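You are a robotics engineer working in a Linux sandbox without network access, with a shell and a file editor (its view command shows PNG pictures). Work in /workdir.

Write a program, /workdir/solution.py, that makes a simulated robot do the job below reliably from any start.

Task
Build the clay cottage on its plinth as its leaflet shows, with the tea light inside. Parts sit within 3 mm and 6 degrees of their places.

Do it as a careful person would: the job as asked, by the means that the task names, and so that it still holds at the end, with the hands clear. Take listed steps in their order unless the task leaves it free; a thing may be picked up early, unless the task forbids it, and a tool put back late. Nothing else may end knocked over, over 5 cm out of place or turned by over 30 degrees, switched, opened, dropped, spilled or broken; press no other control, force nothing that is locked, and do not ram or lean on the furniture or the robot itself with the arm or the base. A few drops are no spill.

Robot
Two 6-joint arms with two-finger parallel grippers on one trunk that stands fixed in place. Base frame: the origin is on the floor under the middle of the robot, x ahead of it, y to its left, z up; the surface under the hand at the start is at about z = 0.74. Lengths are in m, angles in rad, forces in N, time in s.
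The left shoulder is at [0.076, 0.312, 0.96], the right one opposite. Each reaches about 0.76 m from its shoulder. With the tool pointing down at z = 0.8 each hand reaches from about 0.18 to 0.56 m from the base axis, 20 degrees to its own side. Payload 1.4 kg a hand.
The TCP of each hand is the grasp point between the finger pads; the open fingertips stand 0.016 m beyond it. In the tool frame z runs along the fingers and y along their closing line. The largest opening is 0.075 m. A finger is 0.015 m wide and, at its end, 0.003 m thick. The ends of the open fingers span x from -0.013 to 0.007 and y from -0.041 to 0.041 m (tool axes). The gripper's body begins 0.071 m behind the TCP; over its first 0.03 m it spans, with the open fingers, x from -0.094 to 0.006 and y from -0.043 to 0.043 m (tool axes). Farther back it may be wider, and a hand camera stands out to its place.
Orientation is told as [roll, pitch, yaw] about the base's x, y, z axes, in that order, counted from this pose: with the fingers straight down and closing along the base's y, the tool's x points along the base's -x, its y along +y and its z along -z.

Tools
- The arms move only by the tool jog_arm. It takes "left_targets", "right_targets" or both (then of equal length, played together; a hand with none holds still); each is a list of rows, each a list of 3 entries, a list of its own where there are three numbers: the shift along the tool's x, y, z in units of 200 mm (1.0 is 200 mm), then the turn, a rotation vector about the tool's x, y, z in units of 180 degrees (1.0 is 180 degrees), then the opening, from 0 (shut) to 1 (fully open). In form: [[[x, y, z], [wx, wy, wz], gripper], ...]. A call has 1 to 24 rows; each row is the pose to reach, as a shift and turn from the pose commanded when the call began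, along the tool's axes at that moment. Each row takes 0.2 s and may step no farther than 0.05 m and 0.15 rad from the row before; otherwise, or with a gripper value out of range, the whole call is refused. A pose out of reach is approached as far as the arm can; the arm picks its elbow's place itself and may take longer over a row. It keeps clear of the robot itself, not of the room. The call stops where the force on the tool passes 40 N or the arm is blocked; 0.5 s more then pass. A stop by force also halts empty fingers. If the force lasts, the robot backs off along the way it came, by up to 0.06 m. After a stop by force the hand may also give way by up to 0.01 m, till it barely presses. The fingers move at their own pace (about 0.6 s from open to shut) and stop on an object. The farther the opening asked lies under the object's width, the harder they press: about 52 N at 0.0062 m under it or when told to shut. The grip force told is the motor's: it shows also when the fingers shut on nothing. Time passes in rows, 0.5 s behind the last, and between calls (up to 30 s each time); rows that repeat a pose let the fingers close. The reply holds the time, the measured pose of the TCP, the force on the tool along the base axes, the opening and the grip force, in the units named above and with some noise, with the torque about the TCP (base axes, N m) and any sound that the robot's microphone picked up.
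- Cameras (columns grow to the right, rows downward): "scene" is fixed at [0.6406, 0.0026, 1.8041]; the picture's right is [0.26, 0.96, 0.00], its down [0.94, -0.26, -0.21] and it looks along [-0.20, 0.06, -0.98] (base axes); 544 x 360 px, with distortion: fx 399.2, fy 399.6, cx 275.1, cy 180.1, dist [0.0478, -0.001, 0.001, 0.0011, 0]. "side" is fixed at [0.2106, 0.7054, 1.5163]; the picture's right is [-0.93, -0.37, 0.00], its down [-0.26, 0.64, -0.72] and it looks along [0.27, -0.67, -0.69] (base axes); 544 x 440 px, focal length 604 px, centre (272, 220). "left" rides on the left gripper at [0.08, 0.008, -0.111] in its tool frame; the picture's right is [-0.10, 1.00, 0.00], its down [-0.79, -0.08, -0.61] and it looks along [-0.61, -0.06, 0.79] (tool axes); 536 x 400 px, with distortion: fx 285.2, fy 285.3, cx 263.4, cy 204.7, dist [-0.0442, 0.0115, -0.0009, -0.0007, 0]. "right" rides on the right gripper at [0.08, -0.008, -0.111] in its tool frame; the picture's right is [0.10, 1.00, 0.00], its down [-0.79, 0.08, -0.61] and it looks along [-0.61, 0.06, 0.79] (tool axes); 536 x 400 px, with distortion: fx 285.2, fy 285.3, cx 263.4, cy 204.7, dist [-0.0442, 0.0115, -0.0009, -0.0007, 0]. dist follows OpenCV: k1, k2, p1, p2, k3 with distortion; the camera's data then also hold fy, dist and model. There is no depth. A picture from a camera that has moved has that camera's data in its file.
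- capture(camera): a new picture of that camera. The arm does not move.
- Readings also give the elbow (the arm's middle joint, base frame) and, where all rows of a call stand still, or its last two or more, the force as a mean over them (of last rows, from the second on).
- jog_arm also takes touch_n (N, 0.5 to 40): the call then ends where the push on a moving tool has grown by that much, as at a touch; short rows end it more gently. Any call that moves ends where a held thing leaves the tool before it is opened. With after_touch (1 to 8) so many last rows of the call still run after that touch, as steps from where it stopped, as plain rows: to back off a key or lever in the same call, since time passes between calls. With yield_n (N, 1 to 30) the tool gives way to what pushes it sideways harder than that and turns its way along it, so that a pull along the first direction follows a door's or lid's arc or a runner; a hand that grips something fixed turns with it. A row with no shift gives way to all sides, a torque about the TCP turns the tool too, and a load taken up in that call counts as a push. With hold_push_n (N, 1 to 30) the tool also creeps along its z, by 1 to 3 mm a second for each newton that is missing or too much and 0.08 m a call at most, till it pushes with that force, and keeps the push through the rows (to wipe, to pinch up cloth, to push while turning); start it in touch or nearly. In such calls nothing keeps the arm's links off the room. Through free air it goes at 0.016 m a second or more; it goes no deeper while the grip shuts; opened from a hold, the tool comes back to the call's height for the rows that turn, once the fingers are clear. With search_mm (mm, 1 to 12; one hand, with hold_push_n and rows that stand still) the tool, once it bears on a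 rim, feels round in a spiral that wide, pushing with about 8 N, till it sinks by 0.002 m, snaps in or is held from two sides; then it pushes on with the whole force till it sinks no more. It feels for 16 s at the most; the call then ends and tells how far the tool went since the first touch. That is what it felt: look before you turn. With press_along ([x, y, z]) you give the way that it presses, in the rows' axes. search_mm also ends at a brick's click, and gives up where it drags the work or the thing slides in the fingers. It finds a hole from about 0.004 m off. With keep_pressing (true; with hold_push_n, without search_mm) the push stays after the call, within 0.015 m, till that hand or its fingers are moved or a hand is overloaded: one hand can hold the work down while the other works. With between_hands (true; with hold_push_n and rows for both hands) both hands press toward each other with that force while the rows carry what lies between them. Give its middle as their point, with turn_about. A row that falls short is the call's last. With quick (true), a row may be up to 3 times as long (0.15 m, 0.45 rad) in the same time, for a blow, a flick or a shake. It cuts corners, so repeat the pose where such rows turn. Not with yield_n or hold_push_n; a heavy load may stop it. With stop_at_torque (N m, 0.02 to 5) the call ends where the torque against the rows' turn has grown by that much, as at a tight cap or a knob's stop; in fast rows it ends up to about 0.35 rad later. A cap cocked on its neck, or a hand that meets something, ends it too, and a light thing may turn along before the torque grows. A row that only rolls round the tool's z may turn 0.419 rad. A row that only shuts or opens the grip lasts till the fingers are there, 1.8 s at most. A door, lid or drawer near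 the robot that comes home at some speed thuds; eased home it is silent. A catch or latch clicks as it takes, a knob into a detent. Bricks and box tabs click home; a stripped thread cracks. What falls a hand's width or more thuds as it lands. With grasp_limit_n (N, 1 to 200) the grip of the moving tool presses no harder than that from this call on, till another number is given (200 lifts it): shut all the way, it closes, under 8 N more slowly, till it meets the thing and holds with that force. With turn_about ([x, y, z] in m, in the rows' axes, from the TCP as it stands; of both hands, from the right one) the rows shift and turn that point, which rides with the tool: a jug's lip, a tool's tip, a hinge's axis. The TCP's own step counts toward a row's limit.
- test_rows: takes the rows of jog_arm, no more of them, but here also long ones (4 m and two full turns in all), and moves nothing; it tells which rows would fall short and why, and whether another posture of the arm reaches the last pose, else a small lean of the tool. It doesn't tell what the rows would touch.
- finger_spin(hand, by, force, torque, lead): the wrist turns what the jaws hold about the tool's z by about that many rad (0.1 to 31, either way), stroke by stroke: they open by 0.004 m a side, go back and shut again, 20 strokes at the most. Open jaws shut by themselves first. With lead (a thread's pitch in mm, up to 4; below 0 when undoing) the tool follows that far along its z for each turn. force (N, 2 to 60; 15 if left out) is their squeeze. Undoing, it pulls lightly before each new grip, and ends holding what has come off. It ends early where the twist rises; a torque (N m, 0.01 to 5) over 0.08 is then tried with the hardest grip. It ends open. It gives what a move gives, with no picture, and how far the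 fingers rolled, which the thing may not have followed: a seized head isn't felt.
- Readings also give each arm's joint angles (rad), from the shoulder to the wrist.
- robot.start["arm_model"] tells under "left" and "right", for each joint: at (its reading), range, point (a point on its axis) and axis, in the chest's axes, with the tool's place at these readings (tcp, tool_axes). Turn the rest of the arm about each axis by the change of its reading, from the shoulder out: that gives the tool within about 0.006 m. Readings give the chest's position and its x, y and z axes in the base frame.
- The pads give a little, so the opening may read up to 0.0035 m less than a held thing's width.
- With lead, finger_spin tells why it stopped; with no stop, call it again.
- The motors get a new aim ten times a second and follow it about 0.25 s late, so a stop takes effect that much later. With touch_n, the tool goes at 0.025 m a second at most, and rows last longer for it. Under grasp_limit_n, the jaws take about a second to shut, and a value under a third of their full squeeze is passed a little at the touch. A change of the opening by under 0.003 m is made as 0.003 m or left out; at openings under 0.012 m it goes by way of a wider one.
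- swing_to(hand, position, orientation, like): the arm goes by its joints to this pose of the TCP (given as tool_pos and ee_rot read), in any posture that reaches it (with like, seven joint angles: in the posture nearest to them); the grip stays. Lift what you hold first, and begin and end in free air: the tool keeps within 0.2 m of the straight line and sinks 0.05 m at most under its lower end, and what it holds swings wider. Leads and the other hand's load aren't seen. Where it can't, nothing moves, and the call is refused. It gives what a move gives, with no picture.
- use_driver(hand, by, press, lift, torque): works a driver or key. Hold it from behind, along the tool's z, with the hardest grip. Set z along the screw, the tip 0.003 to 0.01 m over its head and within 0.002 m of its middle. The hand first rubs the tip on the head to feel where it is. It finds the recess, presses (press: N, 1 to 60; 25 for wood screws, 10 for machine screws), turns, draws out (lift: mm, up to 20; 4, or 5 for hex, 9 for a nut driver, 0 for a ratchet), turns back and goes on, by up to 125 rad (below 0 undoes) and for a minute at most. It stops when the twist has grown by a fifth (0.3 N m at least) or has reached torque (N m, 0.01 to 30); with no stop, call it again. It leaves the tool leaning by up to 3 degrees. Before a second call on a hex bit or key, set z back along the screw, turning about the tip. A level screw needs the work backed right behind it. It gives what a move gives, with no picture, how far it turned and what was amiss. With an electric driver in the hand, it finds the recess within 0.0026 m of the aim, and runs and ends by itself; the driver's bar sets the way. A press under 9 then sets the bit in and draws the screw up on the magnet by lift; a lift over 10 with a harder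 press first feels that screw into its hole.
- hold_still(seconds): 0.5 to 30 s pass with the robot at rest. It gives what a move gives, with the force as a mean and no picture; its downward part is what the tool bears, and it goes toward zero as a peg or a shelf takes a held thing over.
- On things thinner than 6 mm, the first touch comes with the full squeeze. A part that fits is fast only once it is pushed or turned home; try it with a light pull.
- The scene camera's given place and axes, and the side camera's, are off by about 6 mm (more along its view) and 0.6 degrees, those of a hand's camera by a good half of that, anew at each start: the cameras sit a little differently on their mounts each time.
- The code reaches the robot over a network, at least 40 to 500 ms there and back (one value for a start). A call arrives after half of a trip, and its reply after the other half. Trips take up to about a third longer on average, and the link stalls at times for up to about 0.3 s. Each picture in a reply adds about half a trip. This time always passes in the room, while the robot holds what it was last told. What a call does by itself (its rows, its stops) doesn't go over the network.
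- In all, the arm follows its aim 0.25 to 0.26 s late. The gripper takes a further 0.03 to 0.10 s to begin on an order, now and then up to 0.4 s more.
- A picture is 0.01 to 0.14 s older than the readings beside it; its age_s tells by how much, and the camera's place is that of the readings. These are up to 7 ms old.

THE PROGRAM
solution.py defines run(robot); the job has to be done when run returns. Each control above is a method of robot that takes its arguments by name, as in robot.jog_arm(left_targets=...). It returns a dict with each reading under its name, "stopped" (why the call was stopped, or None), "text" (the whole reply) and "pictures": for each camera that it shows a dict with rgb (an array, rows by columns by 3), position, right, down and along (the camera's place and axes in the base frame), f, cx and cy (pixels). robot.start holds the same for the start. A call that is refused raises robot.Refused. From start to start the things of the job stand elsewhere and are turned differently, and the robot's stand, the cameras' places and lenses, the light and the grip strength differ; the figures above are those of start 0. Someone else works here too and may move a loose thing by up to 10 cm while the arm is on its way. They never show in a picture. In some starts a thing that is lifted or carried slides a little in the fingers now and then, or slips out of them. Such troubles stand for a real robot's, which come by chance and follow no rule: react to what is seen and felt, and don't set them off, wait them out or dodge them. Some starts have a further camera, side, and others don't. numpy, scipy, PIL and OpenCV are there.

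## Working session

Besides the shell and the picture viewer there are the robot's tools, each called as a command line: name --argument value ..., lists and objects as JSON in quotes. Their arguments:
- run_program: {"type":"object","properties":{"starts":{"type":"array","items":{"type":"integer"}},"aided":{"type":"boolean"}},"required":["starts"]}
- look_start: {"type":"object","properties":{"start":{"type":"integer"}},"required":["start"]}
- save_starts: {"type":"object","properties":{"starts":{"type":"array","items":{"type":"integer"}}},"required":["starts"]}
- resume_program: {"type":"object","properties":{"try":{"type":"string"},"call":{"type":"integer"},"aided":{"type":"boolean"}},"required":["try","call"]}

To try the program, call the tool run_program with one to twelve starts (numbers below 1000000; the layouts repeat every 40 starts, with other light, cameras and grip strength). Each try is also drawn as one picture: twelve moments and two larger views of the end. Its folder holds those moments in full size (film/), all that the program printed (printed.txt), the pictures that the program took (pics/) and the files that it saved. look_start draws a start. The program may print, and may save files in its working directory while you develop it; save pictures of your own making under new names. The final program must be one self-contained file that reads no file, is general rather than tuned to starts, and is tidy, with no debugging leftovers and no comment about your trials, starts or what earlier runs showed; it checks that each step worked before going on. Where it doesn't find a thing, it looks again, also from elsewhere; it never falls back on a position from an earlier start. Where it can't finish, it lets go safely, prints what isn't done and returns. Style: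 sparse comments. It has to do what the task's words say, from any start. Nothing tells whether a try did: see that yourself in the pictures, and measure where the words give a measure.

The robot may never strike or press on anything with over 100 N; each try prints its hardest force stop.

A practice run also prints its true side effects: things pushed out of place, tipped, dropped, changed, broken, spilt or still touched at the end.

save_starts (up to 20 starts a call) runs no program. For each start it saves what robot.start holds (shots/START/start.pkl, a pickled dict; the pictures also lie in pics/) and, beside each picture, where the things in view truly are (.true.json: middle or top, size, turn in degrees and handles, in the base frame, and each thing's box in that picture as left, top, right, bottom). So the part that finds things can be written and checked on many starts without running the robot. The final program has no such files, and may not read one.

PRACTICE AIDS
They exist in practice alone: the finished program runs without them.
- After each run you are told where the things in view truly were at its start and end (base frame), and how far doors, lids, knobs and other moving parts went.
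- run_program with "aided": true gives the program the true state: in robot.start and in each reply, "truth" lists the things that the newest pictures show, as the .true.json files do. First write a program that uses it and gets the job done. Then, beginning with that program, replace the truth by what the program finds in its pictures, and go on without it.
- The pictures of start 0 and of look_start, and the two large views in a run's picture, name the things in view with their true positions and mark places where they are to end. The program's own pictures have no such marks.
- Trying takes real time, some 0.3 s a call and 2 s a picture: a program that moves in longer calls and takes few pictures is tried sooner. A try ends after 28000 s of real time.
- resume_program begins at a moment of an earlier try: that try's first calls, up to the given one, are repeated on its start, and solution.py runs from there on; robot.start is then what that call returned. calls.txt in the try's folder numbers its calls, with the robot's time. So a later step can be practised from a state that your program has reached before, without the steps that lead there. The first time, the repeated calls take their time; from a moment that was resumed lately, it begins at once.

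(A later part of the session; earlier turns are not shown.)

```bash
cd /workdir && cat src/e_view.py
```

```text
# ---------------------------------------------------------------- seeing

# Per material: log(red / green) and log(blue / green) against white, and log brightness against the table top.
PALETTE = np.array([(-0.03, 0.04, -2.5, -0.5), (-0.09, -0.22, -0.3, 0.9), (0, 0, -0.1, 1.2), (0.11, -0.2, -0.2, 1.0),
                    (0.55, -0.22, -0.6, 0.9), (-0.5, 0.4, -1.2, 0.6), (0.3, -0.26, -1.2, 0.3), (-0.36, -0.29, -1.4, 0.2),
                    (-0.2, -0.6, -0.7, 0.8), (0.03, -0.04, -0.7, 0.6), (0.22, -0.55, -0.3, 1.0), (-0.01, -0.06, -0.4, 1.2), (-0.17, -0.04, -0.7, 0.4)])


class Match:
    """How well a body's model agrees with a picture."""

    def __init__(self, edges=0, worth=0.0, fit=0.0, pixels=0, fill=0.0):
        self.edges, self.worth, self.fit, self.pixels, self.fill = edges, worth, fit, pixels, fill

    @property
    def good(self):
        return self.edges >= 12 and self.fit > 0.55 and (self.fill > 0.4 or self.pixels < 30)

    @property
    def absent(self):
        return self.edges >= 40 and self.pixels > 150 and self.fit + self.fill / 2 < 0.85 and not self.good


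def support(found):
    """The length of edges that agree, beyond what chance would give."""
    return sum(match.worth * (match.fit - 0.35) for match in found.values() if match.good)


class Trace:
    """A body's edge samples in a picture. Twists are motions of the body along the camera's axes."""

    def __init__(self, view, body):
        self.view, self.body, self.twist, self.fit = view, body, np.zeros(6), 0.0
        i, self.normal, *self.sides, self.worth = view.outline(body)
        to_camera = inv(view.camera.T)
        self.X = app(to_camera @ body.T, body.model.points[i])
        self.uv = view.lens.pixel(self.X)
        self.D = adjoint(to_camera) @ (body.jacobian() - view.camera.jacobian())
        self.prior = self.D @ body.filter.P @ self.D.T
        J = self.motion(self.X)
        self.doubt = np.percentile(np.sqrt(((J @ self.prior) * J).sum(1).clip(0)), 90) if len(i) else 0
        self.reach = np.ceil(np.clip(3 * self.doubt + 1.5, 3, 45))

    def edges(self):
        offset, weight = self.view.crossings(self.uv, self.normal, self.reach, *self.sides)
        if self.body not in self.view.screens:
            weight = weight * ~self.view.lens.pick(self.view.hidden, self.uv[:, None] + offset[..., None] * self.normal[:, None])
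        return offset, weight

    def motion(self, X):
        """How far, in pixels, a twist moves the samples along their normals."""
        along = self.normal * self.view.lens.f
        g = np.c_[along / X[:, 2:], -(along * X[:, :2]).sum(1) / X[:, 2] ** 2]
        return np.c_[g, np.cross(X, g)]

    def expected(self):
        return ((self.view.lens.pixel(app(exp(self.twist), self.X)) - self.uv) * self.normal).sum(1)

    def votes(self, shifts, width):
        step = 1 + len(self.uv) // 200
        offset, weight, normal, worth = (values[::step] for values in (*self.edges, self.normal, self.worth))
        return (weight * np.exp(-0.5 * ((offset - (shifts @ normal.T)[..., None]) / width) ** 2)).max(2) @ worth * step

    def equations(self, width, expected=None):
        """The information and the pull of the edges that lie about where they are expected."""
        (offset, weight), now = self.edges, self.expected()
        odds = weight * np.exp(-0.5 * ((offset - (now if expected is None else expected)[:, None]) / width) ** 2)
        odds /= odds.sum(1, keepdims=True) + 0.08
        trust, J = odds.sum(1), self.motion(app(exp(self.twist), self.X))
        weighted = J.T * (trust * self.worth / (0.8 * width) ** 2)
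        return weighted @ J, weighted @ ((odds * offset).sum(1) / trust.clip(1e-9) - now + J @ self.twist)

    def softened(self, width, expected=None, coarse=False):
        """The same, allowing for the model's own errors."""
        information, pull = self.equations(width, expected)
        about = adjoint(pose(self.X.mean(0)))
        floor = about @ np.diag(np.square(spread(0.08, 0.08) * (1 + 3 * self.X[:, 2].mean()) * (4 if coarse else 1))) @ about.T
        soften = np.linalg.inv(np.eye(6) + information @ floor) / (6 if coarse else 1)
        return soften @ information, soften @ pull

    def judge(self, tolerance):
        offset, weight = self.edges
        self.fit = ((weight > 0.15) & (np.abs(offset - self.expected()[:, None]) < tolerance)).any(1) @ self.worth / self.worth.sum()
        if self.twist @ np.linalg.solve(self.prior + 1e-12 * np.eye(6), self.twist) > 45:
            self.fit = min(self.fit, 0.3)


class View:
    """One picture, and the bodies that are expected in it."""

    def __init__(self, camera, picture, bodies, screens):
        self.camera, self.bodies, self.screens = camera, bodies, screens
        self.lens = Lens(picture)
        self.image = picture['rgb'].astype(np.float32)
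        self.grid = np.stack(np.meshgrid(np.arange(self.lens.w), np.arange(self.lens.h)), -1).astype(np.float32)
        self.flat = cv2.GaussianBlur(self.lens.sample(self.image, self.grid), (0, 0), 0.7)
        self.found, self.shown, self.drawn = collections.defaultdict(Match), [], []
        self.refresh()
        self.balance()

    def refresh(self):
        """Draws the bodies anew if any of them has moved."""
        shown, to_camera = [b for b in self.bodies + self.screens if b.known], inv(self.camera.T)
        drawn = [to_camera @ b.T for b in shown]
        if shown == self.shown and np.allclose(drawn, self.drawn, atol=1e-6):
            return
        self.shown, self.drawn = shown, drawn
        self.near, self.item, self.face = draw(self.lens, [(b.model, T) for b, T in zip(self.shown, self.drawn)])
        self.farthest = cv2.erode(self.near, np.ones((3, 3)))
        self.mat = np.full(self.item.shape, -1, np.int8)
        self.shade = np.ones(self.item.shape, np.float32)
        self.areas = np.bincount(self.item.ravel() + 1, minlength=len(shown) + 1)[1:]
        for k in np.flatnonzero(self.areas):
            body, here = shown[k], self.item == k
            self.mat[here] = body.model.mats[self.face[here]]
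            self.shade[here] = self.shading(body)[self.face[here]]
        self.hidden = cv2.dilate(np.uint8(self.mat == DARK), np.ones((7, 7))) > 0

    @staticmethod
    def shading(body):
        return (0.7 + 0.3 * body.model.normals @ body.T[2, :3]) * np.where(body.model.sunk, 0.6, 1)

    def ground(self, uv, height):
        rays = self.lens.ray(uv) @ self.camera.T[:3, :3].T
        eye = self.camera.T[:3, 3]
        return eye + rays * ((height - eye[2]) / np.minimum(rays[..., 2:], -1e-6))

    @staticmethod
    def tones(rgb):
        level = np.log(rgb.clip(0) + 8)
        return np.stack([level[..., 0] - level[..., 1], level[..., 2] - level[..., 1], level.max(-1)], -1)

    def balance(self):
        """Takes the camera's colour cast and exposure from the bare table top."""
        x, y, _ = np.moveaxis(self.ground(self.grid[::4, ::4], TABLE), -1, 0)
        bare = (self.item[::4, ::4] < 0) & (x > 0.2) & (x < 0.8) & (np.abs(y) < 0.42)
        tones = self.tones(self.flat[::4, ::4][bare])
        cloth = getattr(self.camera, 'cloth', np.array([-0.14, -0.11, 5.0]))
        for width in 0.08, 0.06, 0.04, 0.04:
            weight = np.exp(-0.5 * (norm(tones[:, :2] - cloth[:2]) / width) ** 2) * (tones[:, 2] > 4.4) * (tones[:, 2] < 5.4)
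            cloth = (weight @ tones + 50 * cloth) / (weight.sum() + 50)
        self.camera.cloth = cloth
        self.neutral = np.float32(cloth - (*PALETTE[CLOTH, :2], 0))

    def balanced(self, rgb):
        """Tones without the cast, which itself fades in the highlights."""
        return self.tones(rgb) - self.neutral * (1 - ((rgb[..., 1:2] - 200) / 55).clip(0, 1) * np.float32((0.8, 0.8, 0)))

    def likeness(self, rgb, mat, lenient=1.0):
        """From 0 to 1, how much colours look like a material, be it pale with light or deep in shade."""
        tone, proto = self.balanced(rgb), np.float32(PALETTE[mat])
        hue, size = proto[..., :2], norm(proto[..., :2])
        depth = ((tone[..., :2] * hue).sum(-1) / (size ** 2 + 1e-6)).clip(0.65, 1.6)
        miss = norm(tone[..., :2] - depth[..., None] * hue) / (0.04 + 0.13 * size)
        stray = (tone[..., 2] - tone[..., 2].clip(proto[..., 2], proto[..., 3])) / 0.2
        glare = ((rgb.min(-1) - 225) / 20).clip(0, 1) * (size < 0.1) * (proto[..., 3] > 1)
        return np.maximum(np.exp(-0.5 * (miss ** 2 + (stray / lenient ** 2) ** 2) / lenient ** 2), glare)

    def outline(self, body):
        """The body's edge samples that should show, with the side on which its face lies and what lies beyond."""
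        k = self.shown.index(body)
        model, T, lens = body.model, self.drawn[k], self.lens
        X = app(T, model.points)
        front = ((model.normals @ T[:3, :3].T)[model.sides] * X[:, None]).sum(2) < 0
        uv = lens.pixel(X)
        along = lens.pixel(X + model.spacing * model.tangents @ T[:3, :3].T) - uv
        length = norm(along).clip(1e-9)
        normal = np.c_[along[:, 1], -along[:, 0]] / length[:, None] * np.where(front[:, :1], 1, -1)
        face = np.where(front[:, 0], model.sides[:, 0], model.sides[:, 1])
        ok = (front[:, 0] != front[:, 1]) | (front.all(1) & model.sharp)
        ok &= lens.inside(uv, 5) & (X[:, 2] > 0.02) & (length > 0.25 * model.spacing * lens.f[0] / X[:, 2].clip(0.02))
        ok &= lens.pick(self.farthest, uv) < 1 / (X[:, 2] * 0.985).clip(0.01)
        ok &= lens.pick(self.mat, uv + 1.6 * normal) == model.mats[face]
        beyond = lens.pick(self.mat, uv - 1.6 * normal)
        if body in self.screens:
            ok &= (beyond != DARK) & (model.points[:, 2] > -0.05) & (uv[:, 1] < 0.71 * lens.h)
        else:
            ok &= ~lens.pick(self.hidden, uv)
        contrast = np.log(self.shading(body)[face] / lens.pick(self.shade, uv - 1.6 * normal))
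        crease = beyond == model.mats[face]
        ok &= ~crease | (np.abs(contrast) > 0.2)
        i = np.flatnonzero(ok)
        return i, normal[i], model.mats[face[i]], beyond[i], contrast[i], np.minimum(length[i] / 6, 1) * np.where(crease[i], 0.6, 1)

    def crossings(self, uv, normal, reach, mat, beyond, contrast):
        """Along each normal: the offsets of the likeliest edges in the picture, and their weights."""
        steps = np.arange(-reach - 2.5, reach + 2.6, 0.5)
        lines = uv[:, None] + steps[:, None] * normal[:, None]
        profile = np.mean([self.lens.sample(self.image, lines + w * normal[:, None, ::-1] * (1, -1)) for w in (-1.2, 0, 1.2)], 0)
        slope = gaussian_filter1d(profile, 1.3, axis=1, order=1) * 2
        strength = norm(slope)
        peak = np.zeros_like(strength)
        peak[:, 4:-4] = strength[:, 4:-4] * (strength[:, 4:-4] > strength[:, 3:-5]) * (strength[:, 4:-4] >= strength[:, 5:-3])
        j = np.argsort(-peak, 1)[:, :3 + int(reach) // 5].clip(4, len(steps) - 5)
        row = np.arange(len(uv))[:, None]
        a, b, c = strength[row, j - 1], strength[row, j], strength[row, j + 1]
        offset = steps[j] + 0.25 * ((a - c) / np.minimum(a - 2 * b + c, -1e-6)).clip(-2, 2)
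        inner, outer = (self.likeness(profile[row, j + o], mat[:, None], 1.7) for o in (4, -4))
        polarity = slope[row, j].sum(2) * np.sign(contrast)[:, None] > 0
        darker = profile[row, j + np.where(contrast > 0, -4, 4)[:, None]].max(2) < 0.6 * profile[row, j + np.where(contrast > 0, 4, -4)[:, None]].max(2)
        crease = polarity * np.maximum(inner, outer) * np.maximum(np.minimum(inner, outer), 0.7 * darker)
        border = inner * (1.05 - outer / (outer + inner + 1e-3) * 1.6).clip(0.1, 1)
        weight = np.where((mat == beyond)[:, None], crease, border) * ((peak[row, j] - 3) / 8).clip(0, 1)
        return offset, weight

    def align(self, traces, coarse=False):
        """Draws the models onto the picture's edges together. The filter is told of those that agree, which are returned."""
        filter, starts, widths = self.camera.filter, [None] * len(traces), [max(trace.doubt, 0.8) for trace in traces]
        if coarse:
            reach = max(trace.reach for trace in traces)
            shifts, width = np.array(list(itertools.product(np.linspace(-reach, reach, 21), repeat=2))), max(reach / 8, 1.5)
            shift = shifts[np.argmax(sum(trace.votes(shifts, width) for trace in traces) * np.exp(-0.1 * (norm(shifts) / reach) ** 2))]
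            starts, widths = [trace.normal @ shift for trace in traces], [1.5 * width] * len(traces)
        D = np.concatenate([trace.D for trace in traces])
        prior, finest = D @ filter.P @ D.T, 1.0 if coarse else 0.7
        for widths in np.geomspace(widths, finest, 9):
            informations, pulls = zip(*map(Trace.softened, traces, widths, starts))
            twists = prior @ np.linalg.solve(np.eye(len(D)) + block_diag(*informations) @ prior, np.concatenate(pulls))
            for trace, twist in zip(traces, twists.reshape(-1, 6)):
                trace.twist = twist
            starts = [None] * len(traces)
        for trace in traces:
            trace.judge(1.6 if coarse else 1.1)
        agreeing = [trace for trace in traces if trace.fit > (0.4 if coarse else 0.55)]
        if agreeing:
            informations, pulls = zip(*[trace.softened(finest, None, coarse) for trace in agreeing])
            filter.update(np.concatenate([trace.D for trace in agreeing]), block_diag(*informations), np.concatenate(pulls))
        return agreeing

    def fill(self, body):
        """How many pixels the body should cover, and the share of them that have its colours."""
        here = cv2.erode(np.uint8(self.item == self.shown.index(body)), np.ones((3, 3))) > 0
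        rows, columns = np.nonzero(here & (~self.hidden | (body in self.screens)) & (self.shade > 0.5))
        if not len(rows):
            return 0, 0.0
        few = np.s_[rows[::1 + len(rows) // 800], columns[::1 + len(rows) // 800]]
        return len(rows), np.mean(self.likeness(self.flat[few], self.mat[few], 1.5) > 0.25)

    def match(self, bodies):
        """Fits bodies to the picture: coarsely, one group after another, while their places are in doubt, then all at once."""
        before, rounds, drawn, lost = self.camera.filter.state(), collections.Counter(), set(), []
        while True:
            self.refresh()
            traces = [Trace(self, body) for body in bodies if body not in [trace.body for trace in lost] and self.pixels(body)]
            traces = [trace for trace in traces if len(trace.uv) >= 12]
            groups = collections.defaultdict(list)
            for trace in traces:
                if trace.reach > 7 and rounds[trace.body] < 2:
                    groups[trace.body.root].append(trace)
            if not groups:
                break
            group = max(groups.values(), key=lambda group: sum(trace.worth.sum() for trace in group))
            rounds.update(trace.body for trace in group)
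            agreeing = self.align(group, coarse=True)
            drawn.update(trace.body for trace in agreeing)
            lost += [] if agreeing else group
        if traces:
            self.align(traces)
        found = {trace.body: Match(len(trace.uv), trace.worth.sum(), trace.fit, *self.fill(trace.body)) for trace in traces + lost}
        misled = [body for body in drawn if body in found and not found[body].good]
        if misled:
            self.camera.filter.restore(before)
            found.update(self.match([body for body in bodies if body not in misled]))
        return found

    def explain(self, bodies, suspects, enough=0.8):
        """Fits bodies, and tries for each suspect that fits poorly the changes that are given for it, each with the proof that it needs."""
        filter = self.camera.filter
        before = filter.state()
        best, after = self.match(bodies), filter.state()
        for group, changes in suspects:
            kept, bar = before, 0
            for proof, change in changes:
                matches = [best[body] for body in group if body in best]
                worth = sum(match.worth for match in matches)
                if sum(match.edges for match in matches) < 20 or sum(match.worth * match.fit for match in matches) > enough * worth:
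                    break
                filter.restore(before)
                change()
                changed, found = filter.state(), self.match(bodies)
                needed = proof * max(0.12 * worth, 6)
                if support(found) - needed > support(best) - bar:
                    best, after, kept, bar = found, filter.state(), changed, needed
            before = kept
        filter.restore(after)
        self.found.update(best)

    def pixels(self, body):
        return self.areas[self.shown.index(body)] if body in self.shown else 0

    def cloth(self):
        red, blue, _ = np.moveaxis(self.balanced(self.flat), -1, 0)
        return (self.likeness(self.flat, CLOTH, 1.3) > 0.3) & (red < -0.11) & (red < blue - 0.06)

    def table_top(self):
        """The outline of the table, as far as the picture shows it."""
        _, labels, stats, _ = cv2.connectedComponentsWithStats(cv2.morphologyEx(np.uint8(self.cloth()), cv2.MORPH_OPEN, np.ones((3, 3))))
        areas = stats[1:, cv2.CC_STAT_AREA]
        rows, columns = np.nonzero(np.isin(labels, 1 + np.flatnonzero(areas > 0.08 * areas.max())))
        points = self.ground(np.c_[columns, rows], TABLE)[:, :2]
        points = points[norm(points) < 1.3]
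        return points[ConvexHull(points).vertices]

    def over(self, outline):
        """The pixels in which the inside of an outline on the table would show."""
        equations = ConvexHull(outline).equations
        coarse = (self.ground(self.grid[::2, ::2], TABLE)[..., :2] @ equations[:, :2].T + equations[:, 2]).max(-1) < 0
        return cv2.resize(np.uint8(coarse), None, fx=2, fy=2, interpolation=cv2.INTER_NEAREST)[:self.lens.h, :self.lens.w] > 0

    def search(self, group, attitudes, unseen, floor):
        """Tries a group of models in each attitude on each patch of its main colour. Returns the best score and pose."""
        model = group[0][0]
        main, pad = model.mats[0], 300
        mats = {mat for member, _ in group for mat in member.mats}
        like = {mat: self.likeness(self.flat, mat, 1.15 if mat == main else 1.6) for mat in mats}
        patches = cv2.morphologyEx(np.uint8((like[main] > 0.4) & ~unseen), cv2.MORPH_CLOSE, np.ones((3, 3)))
        level = np.log(self.flat.max(-1) + 8)
        like['sunk'] = ((cv2.dilate(level, np.ones((7, 7))) - level) / 0.5).clip(0, 1)
        like['around'] = 0.4 * like[main] + 0.5 * (1 - self.likeness(self.flat, CLOTH, 2)) * (self.item < 0)
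        like = {key: np.pad(np.float32(np.where(unseen, 0.3, image)), pad, constant_values=0.3) for key, image in like.items()}
        _, _, stats, centres = cv2.connectedComponentsWithStats(patches)
        to_camera, best = inv(self.camera.T), (0.0, None)
        for (_, _, width, height, area), centre in zip(stats[1:], centres[1:]):
            ground = floor(self.ground(centre, TABLE + 0.015))
            size = model.radius * self.lens.f[0] / app(to_camera, self.ground(centre, ground))[2]
            if not max(0.2 * size ** 2, 12) < area < 12 * size ** 2:
                continue
            reach = int(min(0.5 * size + 0.5 * max(max(width, height) - 2 * size, 0) + 3, 90))
            for R in attitudes:
                verts = model.verts @ R.T
                lift = ground - verts[:, 2].min()
                middle = pose(R=R) @ pose(model.middle * (1, 1, 0))
                middle[2, 3] = verts[:, 2].mean()
                T = pose(self.ground(centre, lift + middle[2, 3]) - middle[:3, 3], R)
                score, shift = self.correlate([(m, to_camera @ T @ local) for m, local in group], like, pad, reach)
                if score > best[0]:
                    uv = self.lens.pixel(app(to_camera, T[:3, 3]))
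                    best = score, pose(self.ground(uv + shift, T[2, 3]), R)
        return best

    def correlate(self, items, like, pad, reach):
        """The best shift of a drawing on the maps of likeness, and its score."""
        _, item, face = draw(self.lens, items)
        x, y, w, h = cv2.boundingRect(np.uint8(item >= 0))
        if np.sum(item >= 0) < 40:
            return 0.0, None
        rim = int(np.clip(0.06 * max(w, h), 4, 12))
        item, face = (np.pad(image[y:y + h, x:x + w], rim, constant_values=-1) for image in (item, face))
        mat, sunk = np.full(item.shape, -1), np.zeros(item.shape, bool)
        for k, (model, _) in enumerate(items):
            mat[item == k], sunk[item == k] = model.mats[face[item == k]], model.sunk[face[item == k]]
        masks = {'sunk': sunk, **{key: (mat == key) & ~sunk for key in np.unique(mat[mat >= 0])}}
        window = np.s_[y + pad - rim - reach:y + pad + h + rim + reach, x + pad - rim - reach:x + pad + w + rim + reach]

        def mean(key, mask):
            return cv2.matchTemplate(like[key][window], np.float32(mask), cv2.TM_CCORR) / max(mask.sum(), 1)

        weights = {key: np.sqrt(mask.sum()) * (0.4 if key == 'sunk' else 1) for key, mask in masks.items() if mask.sum() > 16}
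        score = sum(weight * mean(key, masks[key]) for key, weight in weights.items()) / max(sum(weights.values()), 1)
        inner, outer = (cv2.dilate(np.uint8(item >= 0), np.ones((2 * r + 1,) * 2)) for r in (1, rim))
        _, top, _, at = cv2.minMaxLoc(np.float32(score - mean('around', outer - inner)))
        return top, np.array(at) - reach

    def blobs(self, unseen, width):
        """Patches on the table of at least that width: their outlines, and the shares of white and of dark in them."""
        size = 2 * int(width / 2 * self.lens.f[0] / (self.camera.T[2, 3] - TABLE)) + 1
        other = np.uint8(~self.cloth() & ~unseen)
        other = cv2.morphologyEx(other, cv2.MORPH_CLOSE, np.ones((3, 3)))
        count, labels = cv2.connectedComponents(cv2.morphologyEx(other, cv2.MORPH_OPEN, cv2.getStructuringElement(cv2.MORPH_ELLIPSE, (size, size))))
        for k in range(1, count):
            rows, columns = np.nonzero(labels == k)
            points = np.float32(self.ground(np.c_[columns, rows], TABLE)[:, :2] / MM)
            outline = cv2.approxPolyDP(cv2.convexHull(points), 3, True)[:, 0]
            if len(outline) > 2:
                yield outline, *(np.mean(self.likeness(self.flat[rows, columns], mat, 1.5) > 0.4) for mat in (WHITE, DARK))

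    def leaflets(self, unseen):
        """Wedges for the leaflets, which lean back from a foot that faces the robot."""
        cloth = self.cloth()
        for outline, white, _ in self.blobs(unseen, 0.07):
            if white < 0.45 or cv2.contourArea(outline) < 6000:
                continue
            sides = np.roll(outline, -1, 0) - outline
            k = np.argmax(-sides[:, 1] * (sides[:, 1] / norm(sides)) ** 4)
            T = spot(*outline[k], TABLE / MM, np.arctan2(sides[k, 0], -sides[k, 1]) / DEG)
            x, y, _ = app(inv(T), np.c_[outline * MM, np.full(len(outline), TABLE)]).T / MM
            ends = np.array([y[x < 60].min(), y[x < 60].max()])
            beyond = self.lens.pixel(app(inv(self.camera.T) @ T, np.array([(10, ends[0] - 25, 0), (10, ends[1] + 25, 0)]) * MM))
            hidden = ~(self.lens.inside(beyond, 0) & self.lens.pick(cloth, beyond))
            ends += np.array([-1, 1]) * (10 + hidden * max(420 - np.ptp(ends), 0))
            yield Block(Model().plate([(0, 0), (200, 0), (146, 265), (140, 265)], np.ptp(ends), WHITE).done(100, 25), T @ spot(0, ends.mean(), 0))

    def clutter(self, unseen, width):
        """Blocks for whatever else stands on the table; dark and white things are taken for tall ones."""
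        return [Block(Model().prism(outline, 0, 75 if max(white, dark) > 0.4 else 35, CLOTH).done(100, 20), pose((0, 0, TABLE)))
                for outline, white, dark in self.blobs(unseen, width)]
```

```bash
cd /workdir && cat src/f_scene.py src/g_hand.py
```

```text
# ---------------------------------------------------------------- the table

STILL, NUDGED, SHOVED = spread(0.03, 0.03), spread(2, 2.5), spread(7, 9)
ON_BOARD, ON_PLINTH = spread((0.8, 0.5, 0.3), (1, 0.4, 0.7)), spread((0.35, 0.35, 0.2), (0.6, 0.3, 0.5))
IN_FINGERS = spread((0.12, 0.05, 0.12), (0.08, 0.15, 0.08))
PUSHED, SLIPPED = spread((2, 0.3, 2), (0.7, 3, 0.7)), spread((7, 0.5, 7), (1, 12, 1))


def camera_pose(picture):
    u, _, v = np.linalg.svd(np.c_[picture['right'], picture['down'], picture['along']])
    return pose(picture['position'], u @ v)


class World:
    """The things on the table, the hands and the cameras."""

    def __init__(self, robot):
        self.robot, self.filter = robot, Filter()
        self.rng = np.random.default_rng(0)
        self.things = {name: Frame(self.filter, name, MODELS[name.rstrip(' 12')]) for name in ['plinth', *STORE, *PARTS]}
        self.plinth = self.things['plinth']
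        for board, slots in STORE.items():
            for name, local in slots.items():
                self[name].put(self[board], local, ON_BOARD)
        self.hands = [Hand(self, side) for side in SIGN]
        self.overhead = Frame(self.filter, 'scene')
        self.overhead.put(None, camera_pose(robot.start['pictures']['scene']), spread((4, 4, 8), 0.45))
        self.top, self.leaflets, self.clutter = None, [], []

    def __getitem__(self, name):
        return self.things[name]

    def other(self, hand):
        return self.hands[hand is self.hands[0]]

    def bodies(self):
        return [body for body in (*self.things.values(), *self.leaflets, *self.clutter, Block(TRUNK, np.eye(4))) if body.known]

    def crowd(self, ignore=(), extra=()):
        return Crowd([body for body in (*self.bodies(), *extra) if body not in ignore])

    def view(self, hand=None):
        camera = hand.camera if hand else self.overhead
        picture = self.robot.capture(camera=camera.name)['pictures'][camera.name]
        screens = [Block(STAND, np.eye(4))]
        for h in self.hands:
            if h is hand:
                h.tool.read(solve_joints(h.s, camera_pose(picture) @ inv(camera_mount(h.s))))
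            screens += [h.body] if h is hand else h.shape()
        return View(camera, picture, [*self.things.values(), *self.leaflets], screens)

    def socket(self, part):
        """The pose that the nearest place on its board or on the plinth gives a part."""
        places = PLACES[part.kind] if part.parent is self.plinth else [STORE[part.parent.name][part.name]]
        if part.kind == 'chimney' and part.parent is self['ridge'].parent is self.plinth:
            places = [self['ridge'].local @ ON_RIDGE]
        gaps = [inv(part.local) @ place @ S for place in places for S in symmetry(part.kind)]
        gap = min(gaps, key=lambda gap: norm(log(gap) * (1, 1, 1, 0.03, 0.03, 0.03)))
        return part.local @ gap @ pose(R=rz(-heading(gap) * (part.kind in ROUND)))

    def strays(self, thing):
        """The ways in which a thing may have moved, from the likeliest on, each with the proof that it needs."""
        def loosen(sd):
            return functools.partial(thing.loosen, sd)

        def lean(angle):
            tilt = spot(0, 0, 4) @ pose(R=rx(angle * DEG)) @ spot(0, 0, -4)
            return functools.partial(thing.put, thing.parent, self.socket(thing) @ tilt, ON_PLINTH if thing.parent is self.plinth else ON_BOARD)

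        if isinstance(thing.parent, Tool):
            return [(0.7, loosen(PUSHED)), (1.2, loosen(SLIPPED))]
        if thing.parent is None:
            upright = np.abs(thing.T[2, :3])
            return [(proof, loosen(sd * np.r_[1.1 - upright, 0.05 + upright / 2])) for proof, sd in [(0.5, NUDGED), (1, SHOVED)]]
        most = 5.7 if thing.parent is self.plinth else 8.5
        leans = [(0.7, lean(angle)) for angle in (-most, most) if thing.kind in PLATES]
        free = [(1.2, loosen(NUDGED)), (2, loosen(SHOVED))] if thing.parent is self.plinth else []
        return [(0.2, lean(0)), *leans, *free]

    def look(self, hand=None, focus=()):
        """Takes a picture and fits all that should show in it. Only what is held or in focus may have moved."""
        view, things = self.view(hand), [thing for thing in self.things.values() if thing.known]
        held = [h.held for h in self.hands if h.held]
        for thing in things:
            thing.loosen(IN_FINGERS if thing in held else STILL)
        suspects = [([thing for thing in things if thing not in held], [(1, hand.tool.loosen)])] if hand else []
        for thing in filter({*focus, *held}.__contains__, things):
            suspects.append(([thing] + [part for part in things if part.parent is thing], self.strays(thing)))
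        view.explain(things, suspects)
        return view

    def face(self, view, roof):
        """Tells a roof's eaves from its top by the dormer's blue window. Returns whether that showed."""
        window = np.array([(7.8 - 0.56 * z, y, 15.3 + z) for y in (-3, 0, 3) for z in (-1.5, 0, 1)]) * MM
        for half_turns in 0, 1:
            T = roof.T @ spot(0, 0, 0, 180 * half_turns)
            if np.mean(view.likeness(view.lens.pick(view.flat, view.lens.pixel(app(inv(view.camera.T) @ T, window))), BLUE, 1.5) > 0.4) > 0.5:
                if half_turns:
                    roof.put(None, T, NUDGED * (1, 1, 0.2, 0.1, 0.1, 1))
                    view.match([roof])
                return True
        return False

    def floor(self, point):
        """The height of whatever a loose part would lie on there."""
        for thing in self.things.values():
            if thing.known and thing.name not in PARTS and np.all(np.abs(app(inv(thing.T), point)[:2]) < thing.model.verts.max(0)[:2]):
                return thing.T[2, 3]
        return TABLE

    def unseen(self, view, see_through=()):
        """The pixels that lie off the table, or are taken by what is known."""
        view.refresh()
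        taken = np.isin(view.item, [k for k, body in enumerate(view.shown) if body not in see_through])
        return (cv2.dilate(np.uint8(taken), np.ones((5, 5))) > 0) | (cv2.dilate(np.uint8(view.over(self.top)), np.ones((7, 7))) == 0)

    def survey(self):
        """Learns from above where the table ends and what stands on it, the large things first."""
        self.leaflets = []
        view = self.view()
        self.top = view.table_top()
        for name in 'plinth', *STORE:
            self.spot(view, self[name])
        self.leaflets = list(view.leaflets(self.unseen(view)))
        view.bodies += self.leaflets
        self.clutter = view.clutter(self.unseen(view), 0.075)
        view.bodies += self.clutter
        for name in 'tea light', 'roof 1', 'roof 2':
            self.spot(view, self[name])
        self.clutter += view.clutter(self.unseen(view), 0.03)
        return view

    def unclutter(self, thing):
        """Forgets the clutter that has turned out to be this thing."""
        self.clutter = [block for block in self.clutter if norm((app(block.T, block.model.middle) - thing.T[:3, 3])[:2]) > thing.model.radius]

    def spot(self, view, thing):
        """Searches a picture for a thing that is missing and stands upright."""
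        if thing.known:
            return True
        stored = {self[name]: local for name, local in STORE.get(thing.name, {}).items() if self[name].parent is thing}
        group = [(thing.model, np.eye(4))] + [(part.model, local) for part, local in stored.items()]
        attitudes = [rz(angle * DEG) for angle in np.arange(0, 360, 360 if thing.kind in ROUND else 7.5)]
        floors = [self[name] for name in ('plinth', *STORE) if thing.name in PARTS and thing.last_seen is not None]
        score, T = view.search(group, attitudes, self.unseen(view, floors), self.floor)
        if score < 0.42:
            return False
        thing.put(None, T, spread((60, 60, 0.7), (0.15, 0.15, 20)))
        thing.seen_at(T, view.camera, spread((4, 4, 30), (10, 10, 4)))
        view.match([thing, *stored])
        return True


# ---------------------------------------------------------------- moving

CRUISE, STROKE, ARM_PAD = TABLE + 0.1, 0.045, 0.045
LEVEL = np.array([1, 1, 0, 0, 0, 1])
# Per joint: the torque per radian that it lags behind its order, and how far friction lets it lag.
STIFFNESS = np.array([80, 80, 80, 10, 10, 10])
STICKING = np.array([1.8, 6.5, 4, 3, 3, 2.8]) * 1e-3


class Trouble(Exception):
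    """A step did not go as planned."""


def lifted(q, by):
    """The arm drawn up at the shoulder, with the hand keeping its lean as far as it can."""
    q = q.copy()
    q[1] -= by
    q[3] = min(q[3] + by, UPPER[3] - 0.1)
    return q


def hand_shape(T, opening):
    return [Block(gripper_at(round(opening * 1e4)), T), Block(WRIST, T)]


def arm_shape(s, q, opening):
    frames = links(s, q)
    return hand_shape(frames[-1], opening) + [Block(model, frames[j]) for j, model in LIMBS.items()]


@functools.lru_cache(maxsize=None)
def padded(model):
    model = copy.copy(model)
    model.hulls = [planes - (0, 0, 0, ARM_PAD) for planes in model.hulls]
    model.bounds = model.bounds[0] - ARM_PAD, model.bounds[1] + ARM_PAD
    return model


def keep_out(blocks):
    """The room that the robot keeps free round an arm."""
    return [Block(padded(block.model), block.T) for block in blocks]


class Hand:
    """One arm with its gripper and camera. Poses are true ones unless they are called orders."""

    def __init__(self, world, side):
        self.world, self.robot, self.side, self.s = world, world.robot, side, SIGN[side]
        start = self.robot.start
        self.tool = Tool(world.filter, self.s, np.delete(start[side + '_joint angles'], 2))
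        self.camera = Frame(world.filter, side)
        self.camera.put(self.tool, camera_mount(self.s), spread((2, 2, 4), 0.25))
        self.body = Frame(world.filter, 'gripper', GRIPPER)
        self.body.put(self.tool, np.eye(4), spread(0.03, 0.01))
        self.held, self.width = None, 0.0
        self.note(start)
        self.order = self.aim = self.read_pose()
        self.grip = self.opening
        self.home = tool_pose(shoulder(self.s) + rz(self.s * 55 * DEG) @ (0.3, 0, 0.03), self.s * 55 * DEG, 10 * DEG)

    def note(self, reply):
        self.tool.read(np.delete(reply[self.side + '_joint angles'], 2))
        self.opening = reply[self.side + '_grip_width']
        self.body.model = gripper_at(round(self.opening * 1e4))

    @property
    def T(self):
        return self.tool.T

    def shape(self):
        return arm_shape(self.s, self.tool.q, self.opening)

    def read_pose(self):
        return links(self.s, self.tool.reading)[-1]

    def orders_for(self, postures):
        """Orders that lead through true postures, each joint being told a little more for its friction."""
        readings = self.tool.readings_for(postures).clip(LOWER + 0.012, UPPER - 0.012)
        steps = np.diff([self.tool.reading, *readings], axis=0)
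        self.aim = links(self.s, readings[-1])[-1]
        return [links(self.s, q)[-1] for q in readings + STICKING * (steps / STICKING / 0.3).clip(-1, 1)]

    def joints_for(self, T):
        q = solve_joints(self.s, T)
        q = q.clip(LOWER + self.tool.errors[0], UPPER + self.tool.errors[0])
        if norm(difference(links(self.s, q)[-1], T) * (1, 1, 1, 0.1, 0.1, 0.1)) > 0.012:
            raise Trouble(f"a pose is out of the {self.side} arm's reach")
        return q

    def pressing(self, T, point, force):
        """The posture to aim at so that the soft arm, held up at a pose, pushes with a force at a point."""
        q = self.joints_for(T)
        torques = [F[:3, :3] @ axis @ np.cross(point - F[:3, 3], force) for F, axis in zip(links(self.s, q), joint_axes(self.s))]
        return q + torques / STIFFNESS

    def send(self, orders, grips=None):
        """Plays orders as rows. Returns whether all of them ran."""
        grips = grips or [self.grip] * len(orders)
        for first in range(0, len(orders), 24):
            batch = list(zip(orders, grips))[first:first + 24]
            steps = [(log(inv(self.order) @ T), grip) for T, grip in batch]
            rows = [[(d[:3] / 0.2).tolist(), (d[3:] / np.pi).tolist(), float(np.clip(grip / FULL_OPENING, 0, 1))] for d, grip in steps]
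            try:
                reply = self.robot.jog_arm(**{self.side + '_targets': rows})
            except self.robot.Refused as refusal:
                raise Trouble(f'the {self.side} arm refused a move: {refusal}') from None
            self.note(reply)
            whole = not reply['stopped'] and 'out of reach' not in reply['text']
            self.order, self.grip = batch[-1]
            if not whole:
                self.order = self.aim = self.read_pose()
            if self.held and self.opening < self.width - 0.005:
                part, self.held = self.held, None
                part.lose()
                raise Trouble(f'the {part.kind} slipped out of the fingers')
            if 'other arm' in reply['text'] or reply['stopped']:
                raise Trouble(f'the {self.side} arm was stopped')
            if not whole:
                return False
        return True

    def towards(self, goals, step):
        """Orders that lead through the goals in straight lines."""
        orders = [self.order]
        for goal in goals:
            origin, gap = orders[-1], log(inv(orders[-1]) @ goal)
            n = int(max(norm(gap[:3]) / step, norm(gap[3:]) / min(0.13, 5 * step))) + 1
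            orders += [between(origin, goal, (k + 1) / n) for k in range(n)]
        return orders[1:]

    def follow(self, postures, step):
        return self.send(self.towards(self.orders_for(postures), step))

    def go(self, *poses, step=0.02):
        return self.follow([self.joints_for(T) for T in poses], step)

    def settle(self, free=True):
        """Learns from where a move has ended what the robot takes its order to be. Large gaps count only in free air."""
        gap = difference(self.read_pose(), self.aim)
        usual = gap.clip(-spread(3, 1), spread(3, 1))
        self.order = moved(self.order, 0.3 * usual + (gap - usual) * free)

    def lower(self, T, step=0.02):
        """Goes down through what should be free air, a short way at a time."""
        start = self.T
        count = int((start[2, 3] - T[2, 3]) / 0.026) + 1 if start[2, 3] > T[2, 3] else 1
        for k in range(count):
            goal = between(start, T, (k + 1) / count)
            self.go(goal, step=step)
            if self.T[2, 3] > goal[2, 3] + 0.008:
                self.send([self.order] * 3)
            if self.T[2, 3] > goal[2, 3] + 0.01:
                self.go(raised(self.T, 0.01))
                raise Trouble(f'the {self.side} hand came down on something')
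            self.settle(False)

        """Moves the fingers, with the arm at ease where it is."""
        self.go(self.T)
        self.send([self.order], [opening])

    def route(self, goal, margin=0.02):
        """Joint waypoints to a posture, over everything that stands in the way."""
        start, rng = self.tool.q, self.world.rng
        crowd = self.world.crowd([self.held], keep_out(self.world.other(self).shape()))
        unknown = Crowd([], CRUISE - margin)

        def room(q):
            gripper, wrist, _, *limbs = arm_shape(self.s, q, self.opening)
            blocks = [gripper, wrist, *limbs] + ([Block(self.held.model, gripper.T @ self.held.local)] if self.held else [])
            ahead = app(inv(links(self.s, q)[0]) @ gripper.T, (-0.044, 0, -0.1663))[0]
            return gripper.T[:3, 3], np.array([min(crowd.room(blocks), ahead - 0.04), unknown.room(blocks)])

        ends = [room(start), room(goal)]

        @functools.lru_cache(maxsize=None)
        def free(a, b):
            way = np.linspace(a, b, int(np.abs(np.subtract(a, b)) @ (20, 20, 16, 10, 10, 5)) + 2)
            for at, left in map(room, rng.permutation(way)):
                needed = np.minimum(*[had - 0.003 + np.array([0.15, 0.3]) * norm(at - end) for end, had in ends])
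                if np.any(left < needed.clip(max=margin)):
                    return False
            return True

        lifts = sorted(itertools.product((0, 0.1, 0.2, 0.35, 0.5), repeat=2), key=lambda pair: sum(pair) + max(pair))
        ways = [(start, lifted(start, up), lifted(goal, down), goal) for up, down in lifts]
        for _ in range(60):
            via = lifted(start + rng.uniform(0, 1, 6) * (goal - start) + rng.normal(0, 0.25, 6), rng.uniform(0.1, 0.7))
            up, down = rng.choice((0, 0.1, 0.2, 0.35), 2)
            ways.append((start, lifted(start, up), via.clip(LOWER + 0.3, UPPER - 0.3), lifted(goal, down), goal))
        for way in ways:
            if all(free(tuple(a), tuple(b)) for a, b in zip(way, way[1:]) if norm(b - a) > 0):
                return way

    def travel(self, T, grip=None):
        """Goes to a pose in free air, if there is a way; the other arm makes room if it has to."""
        goal, other = self.joints_for(T), self.world.other(self)
        if T is not self.home and not other.held and Crowd(keep_out(other.shape()), 0).room(arm_shape(self.s, goal, self.opening)) < 0.015:
            other.park()
        way = self.route(goal)
        if way is None and T is not self.home and not other.held:
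            other.park()
            way = self.route(goal)
        way = way or self.route(goal, 0.01)
        if way is None:
            return False
        postures = [q for a, b in zip(way, way[1:]) if norm(b - a) > 0
                    for q in np.linspace(a, b, int(np.abs(b - a) @ (14, 14, 12, 8, 8, 7) / 1.5) + 2)[1:]]
        orders = self.towards(self.orders_for(postures or [goal]), 0.04)
        grips = [self.grip if grip is None or k < len(orders) - 3 else grip for k in range(len(orders))]
        if not self.send(orders, grips) and norm(self.T[:3, 3] - T[:3, 3]) > 0.02:
            raise Trouble(f'the {self.side} arm was stopped on its way')
        self.settle()
        return True

    def reach(self, T, grip=None):
        if not self.travel(T, grip):
            raise Trouble(f'there is no free way for the {self.side} arm')

    def over(self, T, least):
        """A pose with a clear way down to that height over another; at cruising height where the arm reaches so far."""
        crowd, low = self.world.crowd([self.held]), raised(T, least)
        inward = np.r_[(shoulder(self.s) - T[:3, 3])[:2], 0]
        inward /= norm(inward)

        def room(at):
            return crowd.room(hand_shape(at, self.opening) + ([Block(self.held.model, at @ self.held.local)] if self.held else []))

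        rise, needed = max(least, CRUISE + 0.02 - T[2, 3] + (0.05 if self.held else 0)), min(room(low) - 0.001, 0.01)
        changes = (0, 0), (0, 8), (15, 0), (0, 16), (30, 0), (0, -10), (-20, 0)
        for height, (pull, lean) in itertools.product(np.linspace(rise, least, 4), changes):
            above = moved(raised(T, height), np.r_[inward * pull * MM, np.cross((0, 0, lean * DEG), inward)])
            way = np.array([between(above, low, share) for share in np.linspace(0, 1, 7)[:-1]])
            spare = self.tool.solve(way)[1]
            if spare[0] > 0.06 and spare.min() > 0 and room(above) > 0.015 and all(room(at) > needed for at in way[1:]):
                return above
        return low

    def withdraw(self):
        """Rises straight out from between things, then on to cruising height."""
        ups = [raised(self.T, height) for height in (0, 0.015, 0.03, STROKE)]
        ups = [T for T in ups if self.tool.solve(T)[1] > -0.05] or ups[:1]
        self.go(ups[-1], step=0.012)
        self.go(self.over(self.T, 0))
        self.settle()

    def park(self):
        if norm(log(inv(self.T) @ self.home) * (1, 1, 1, 0.1, 0.1, 0.1)) > 0.06:
            self.travel(self.home)
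```

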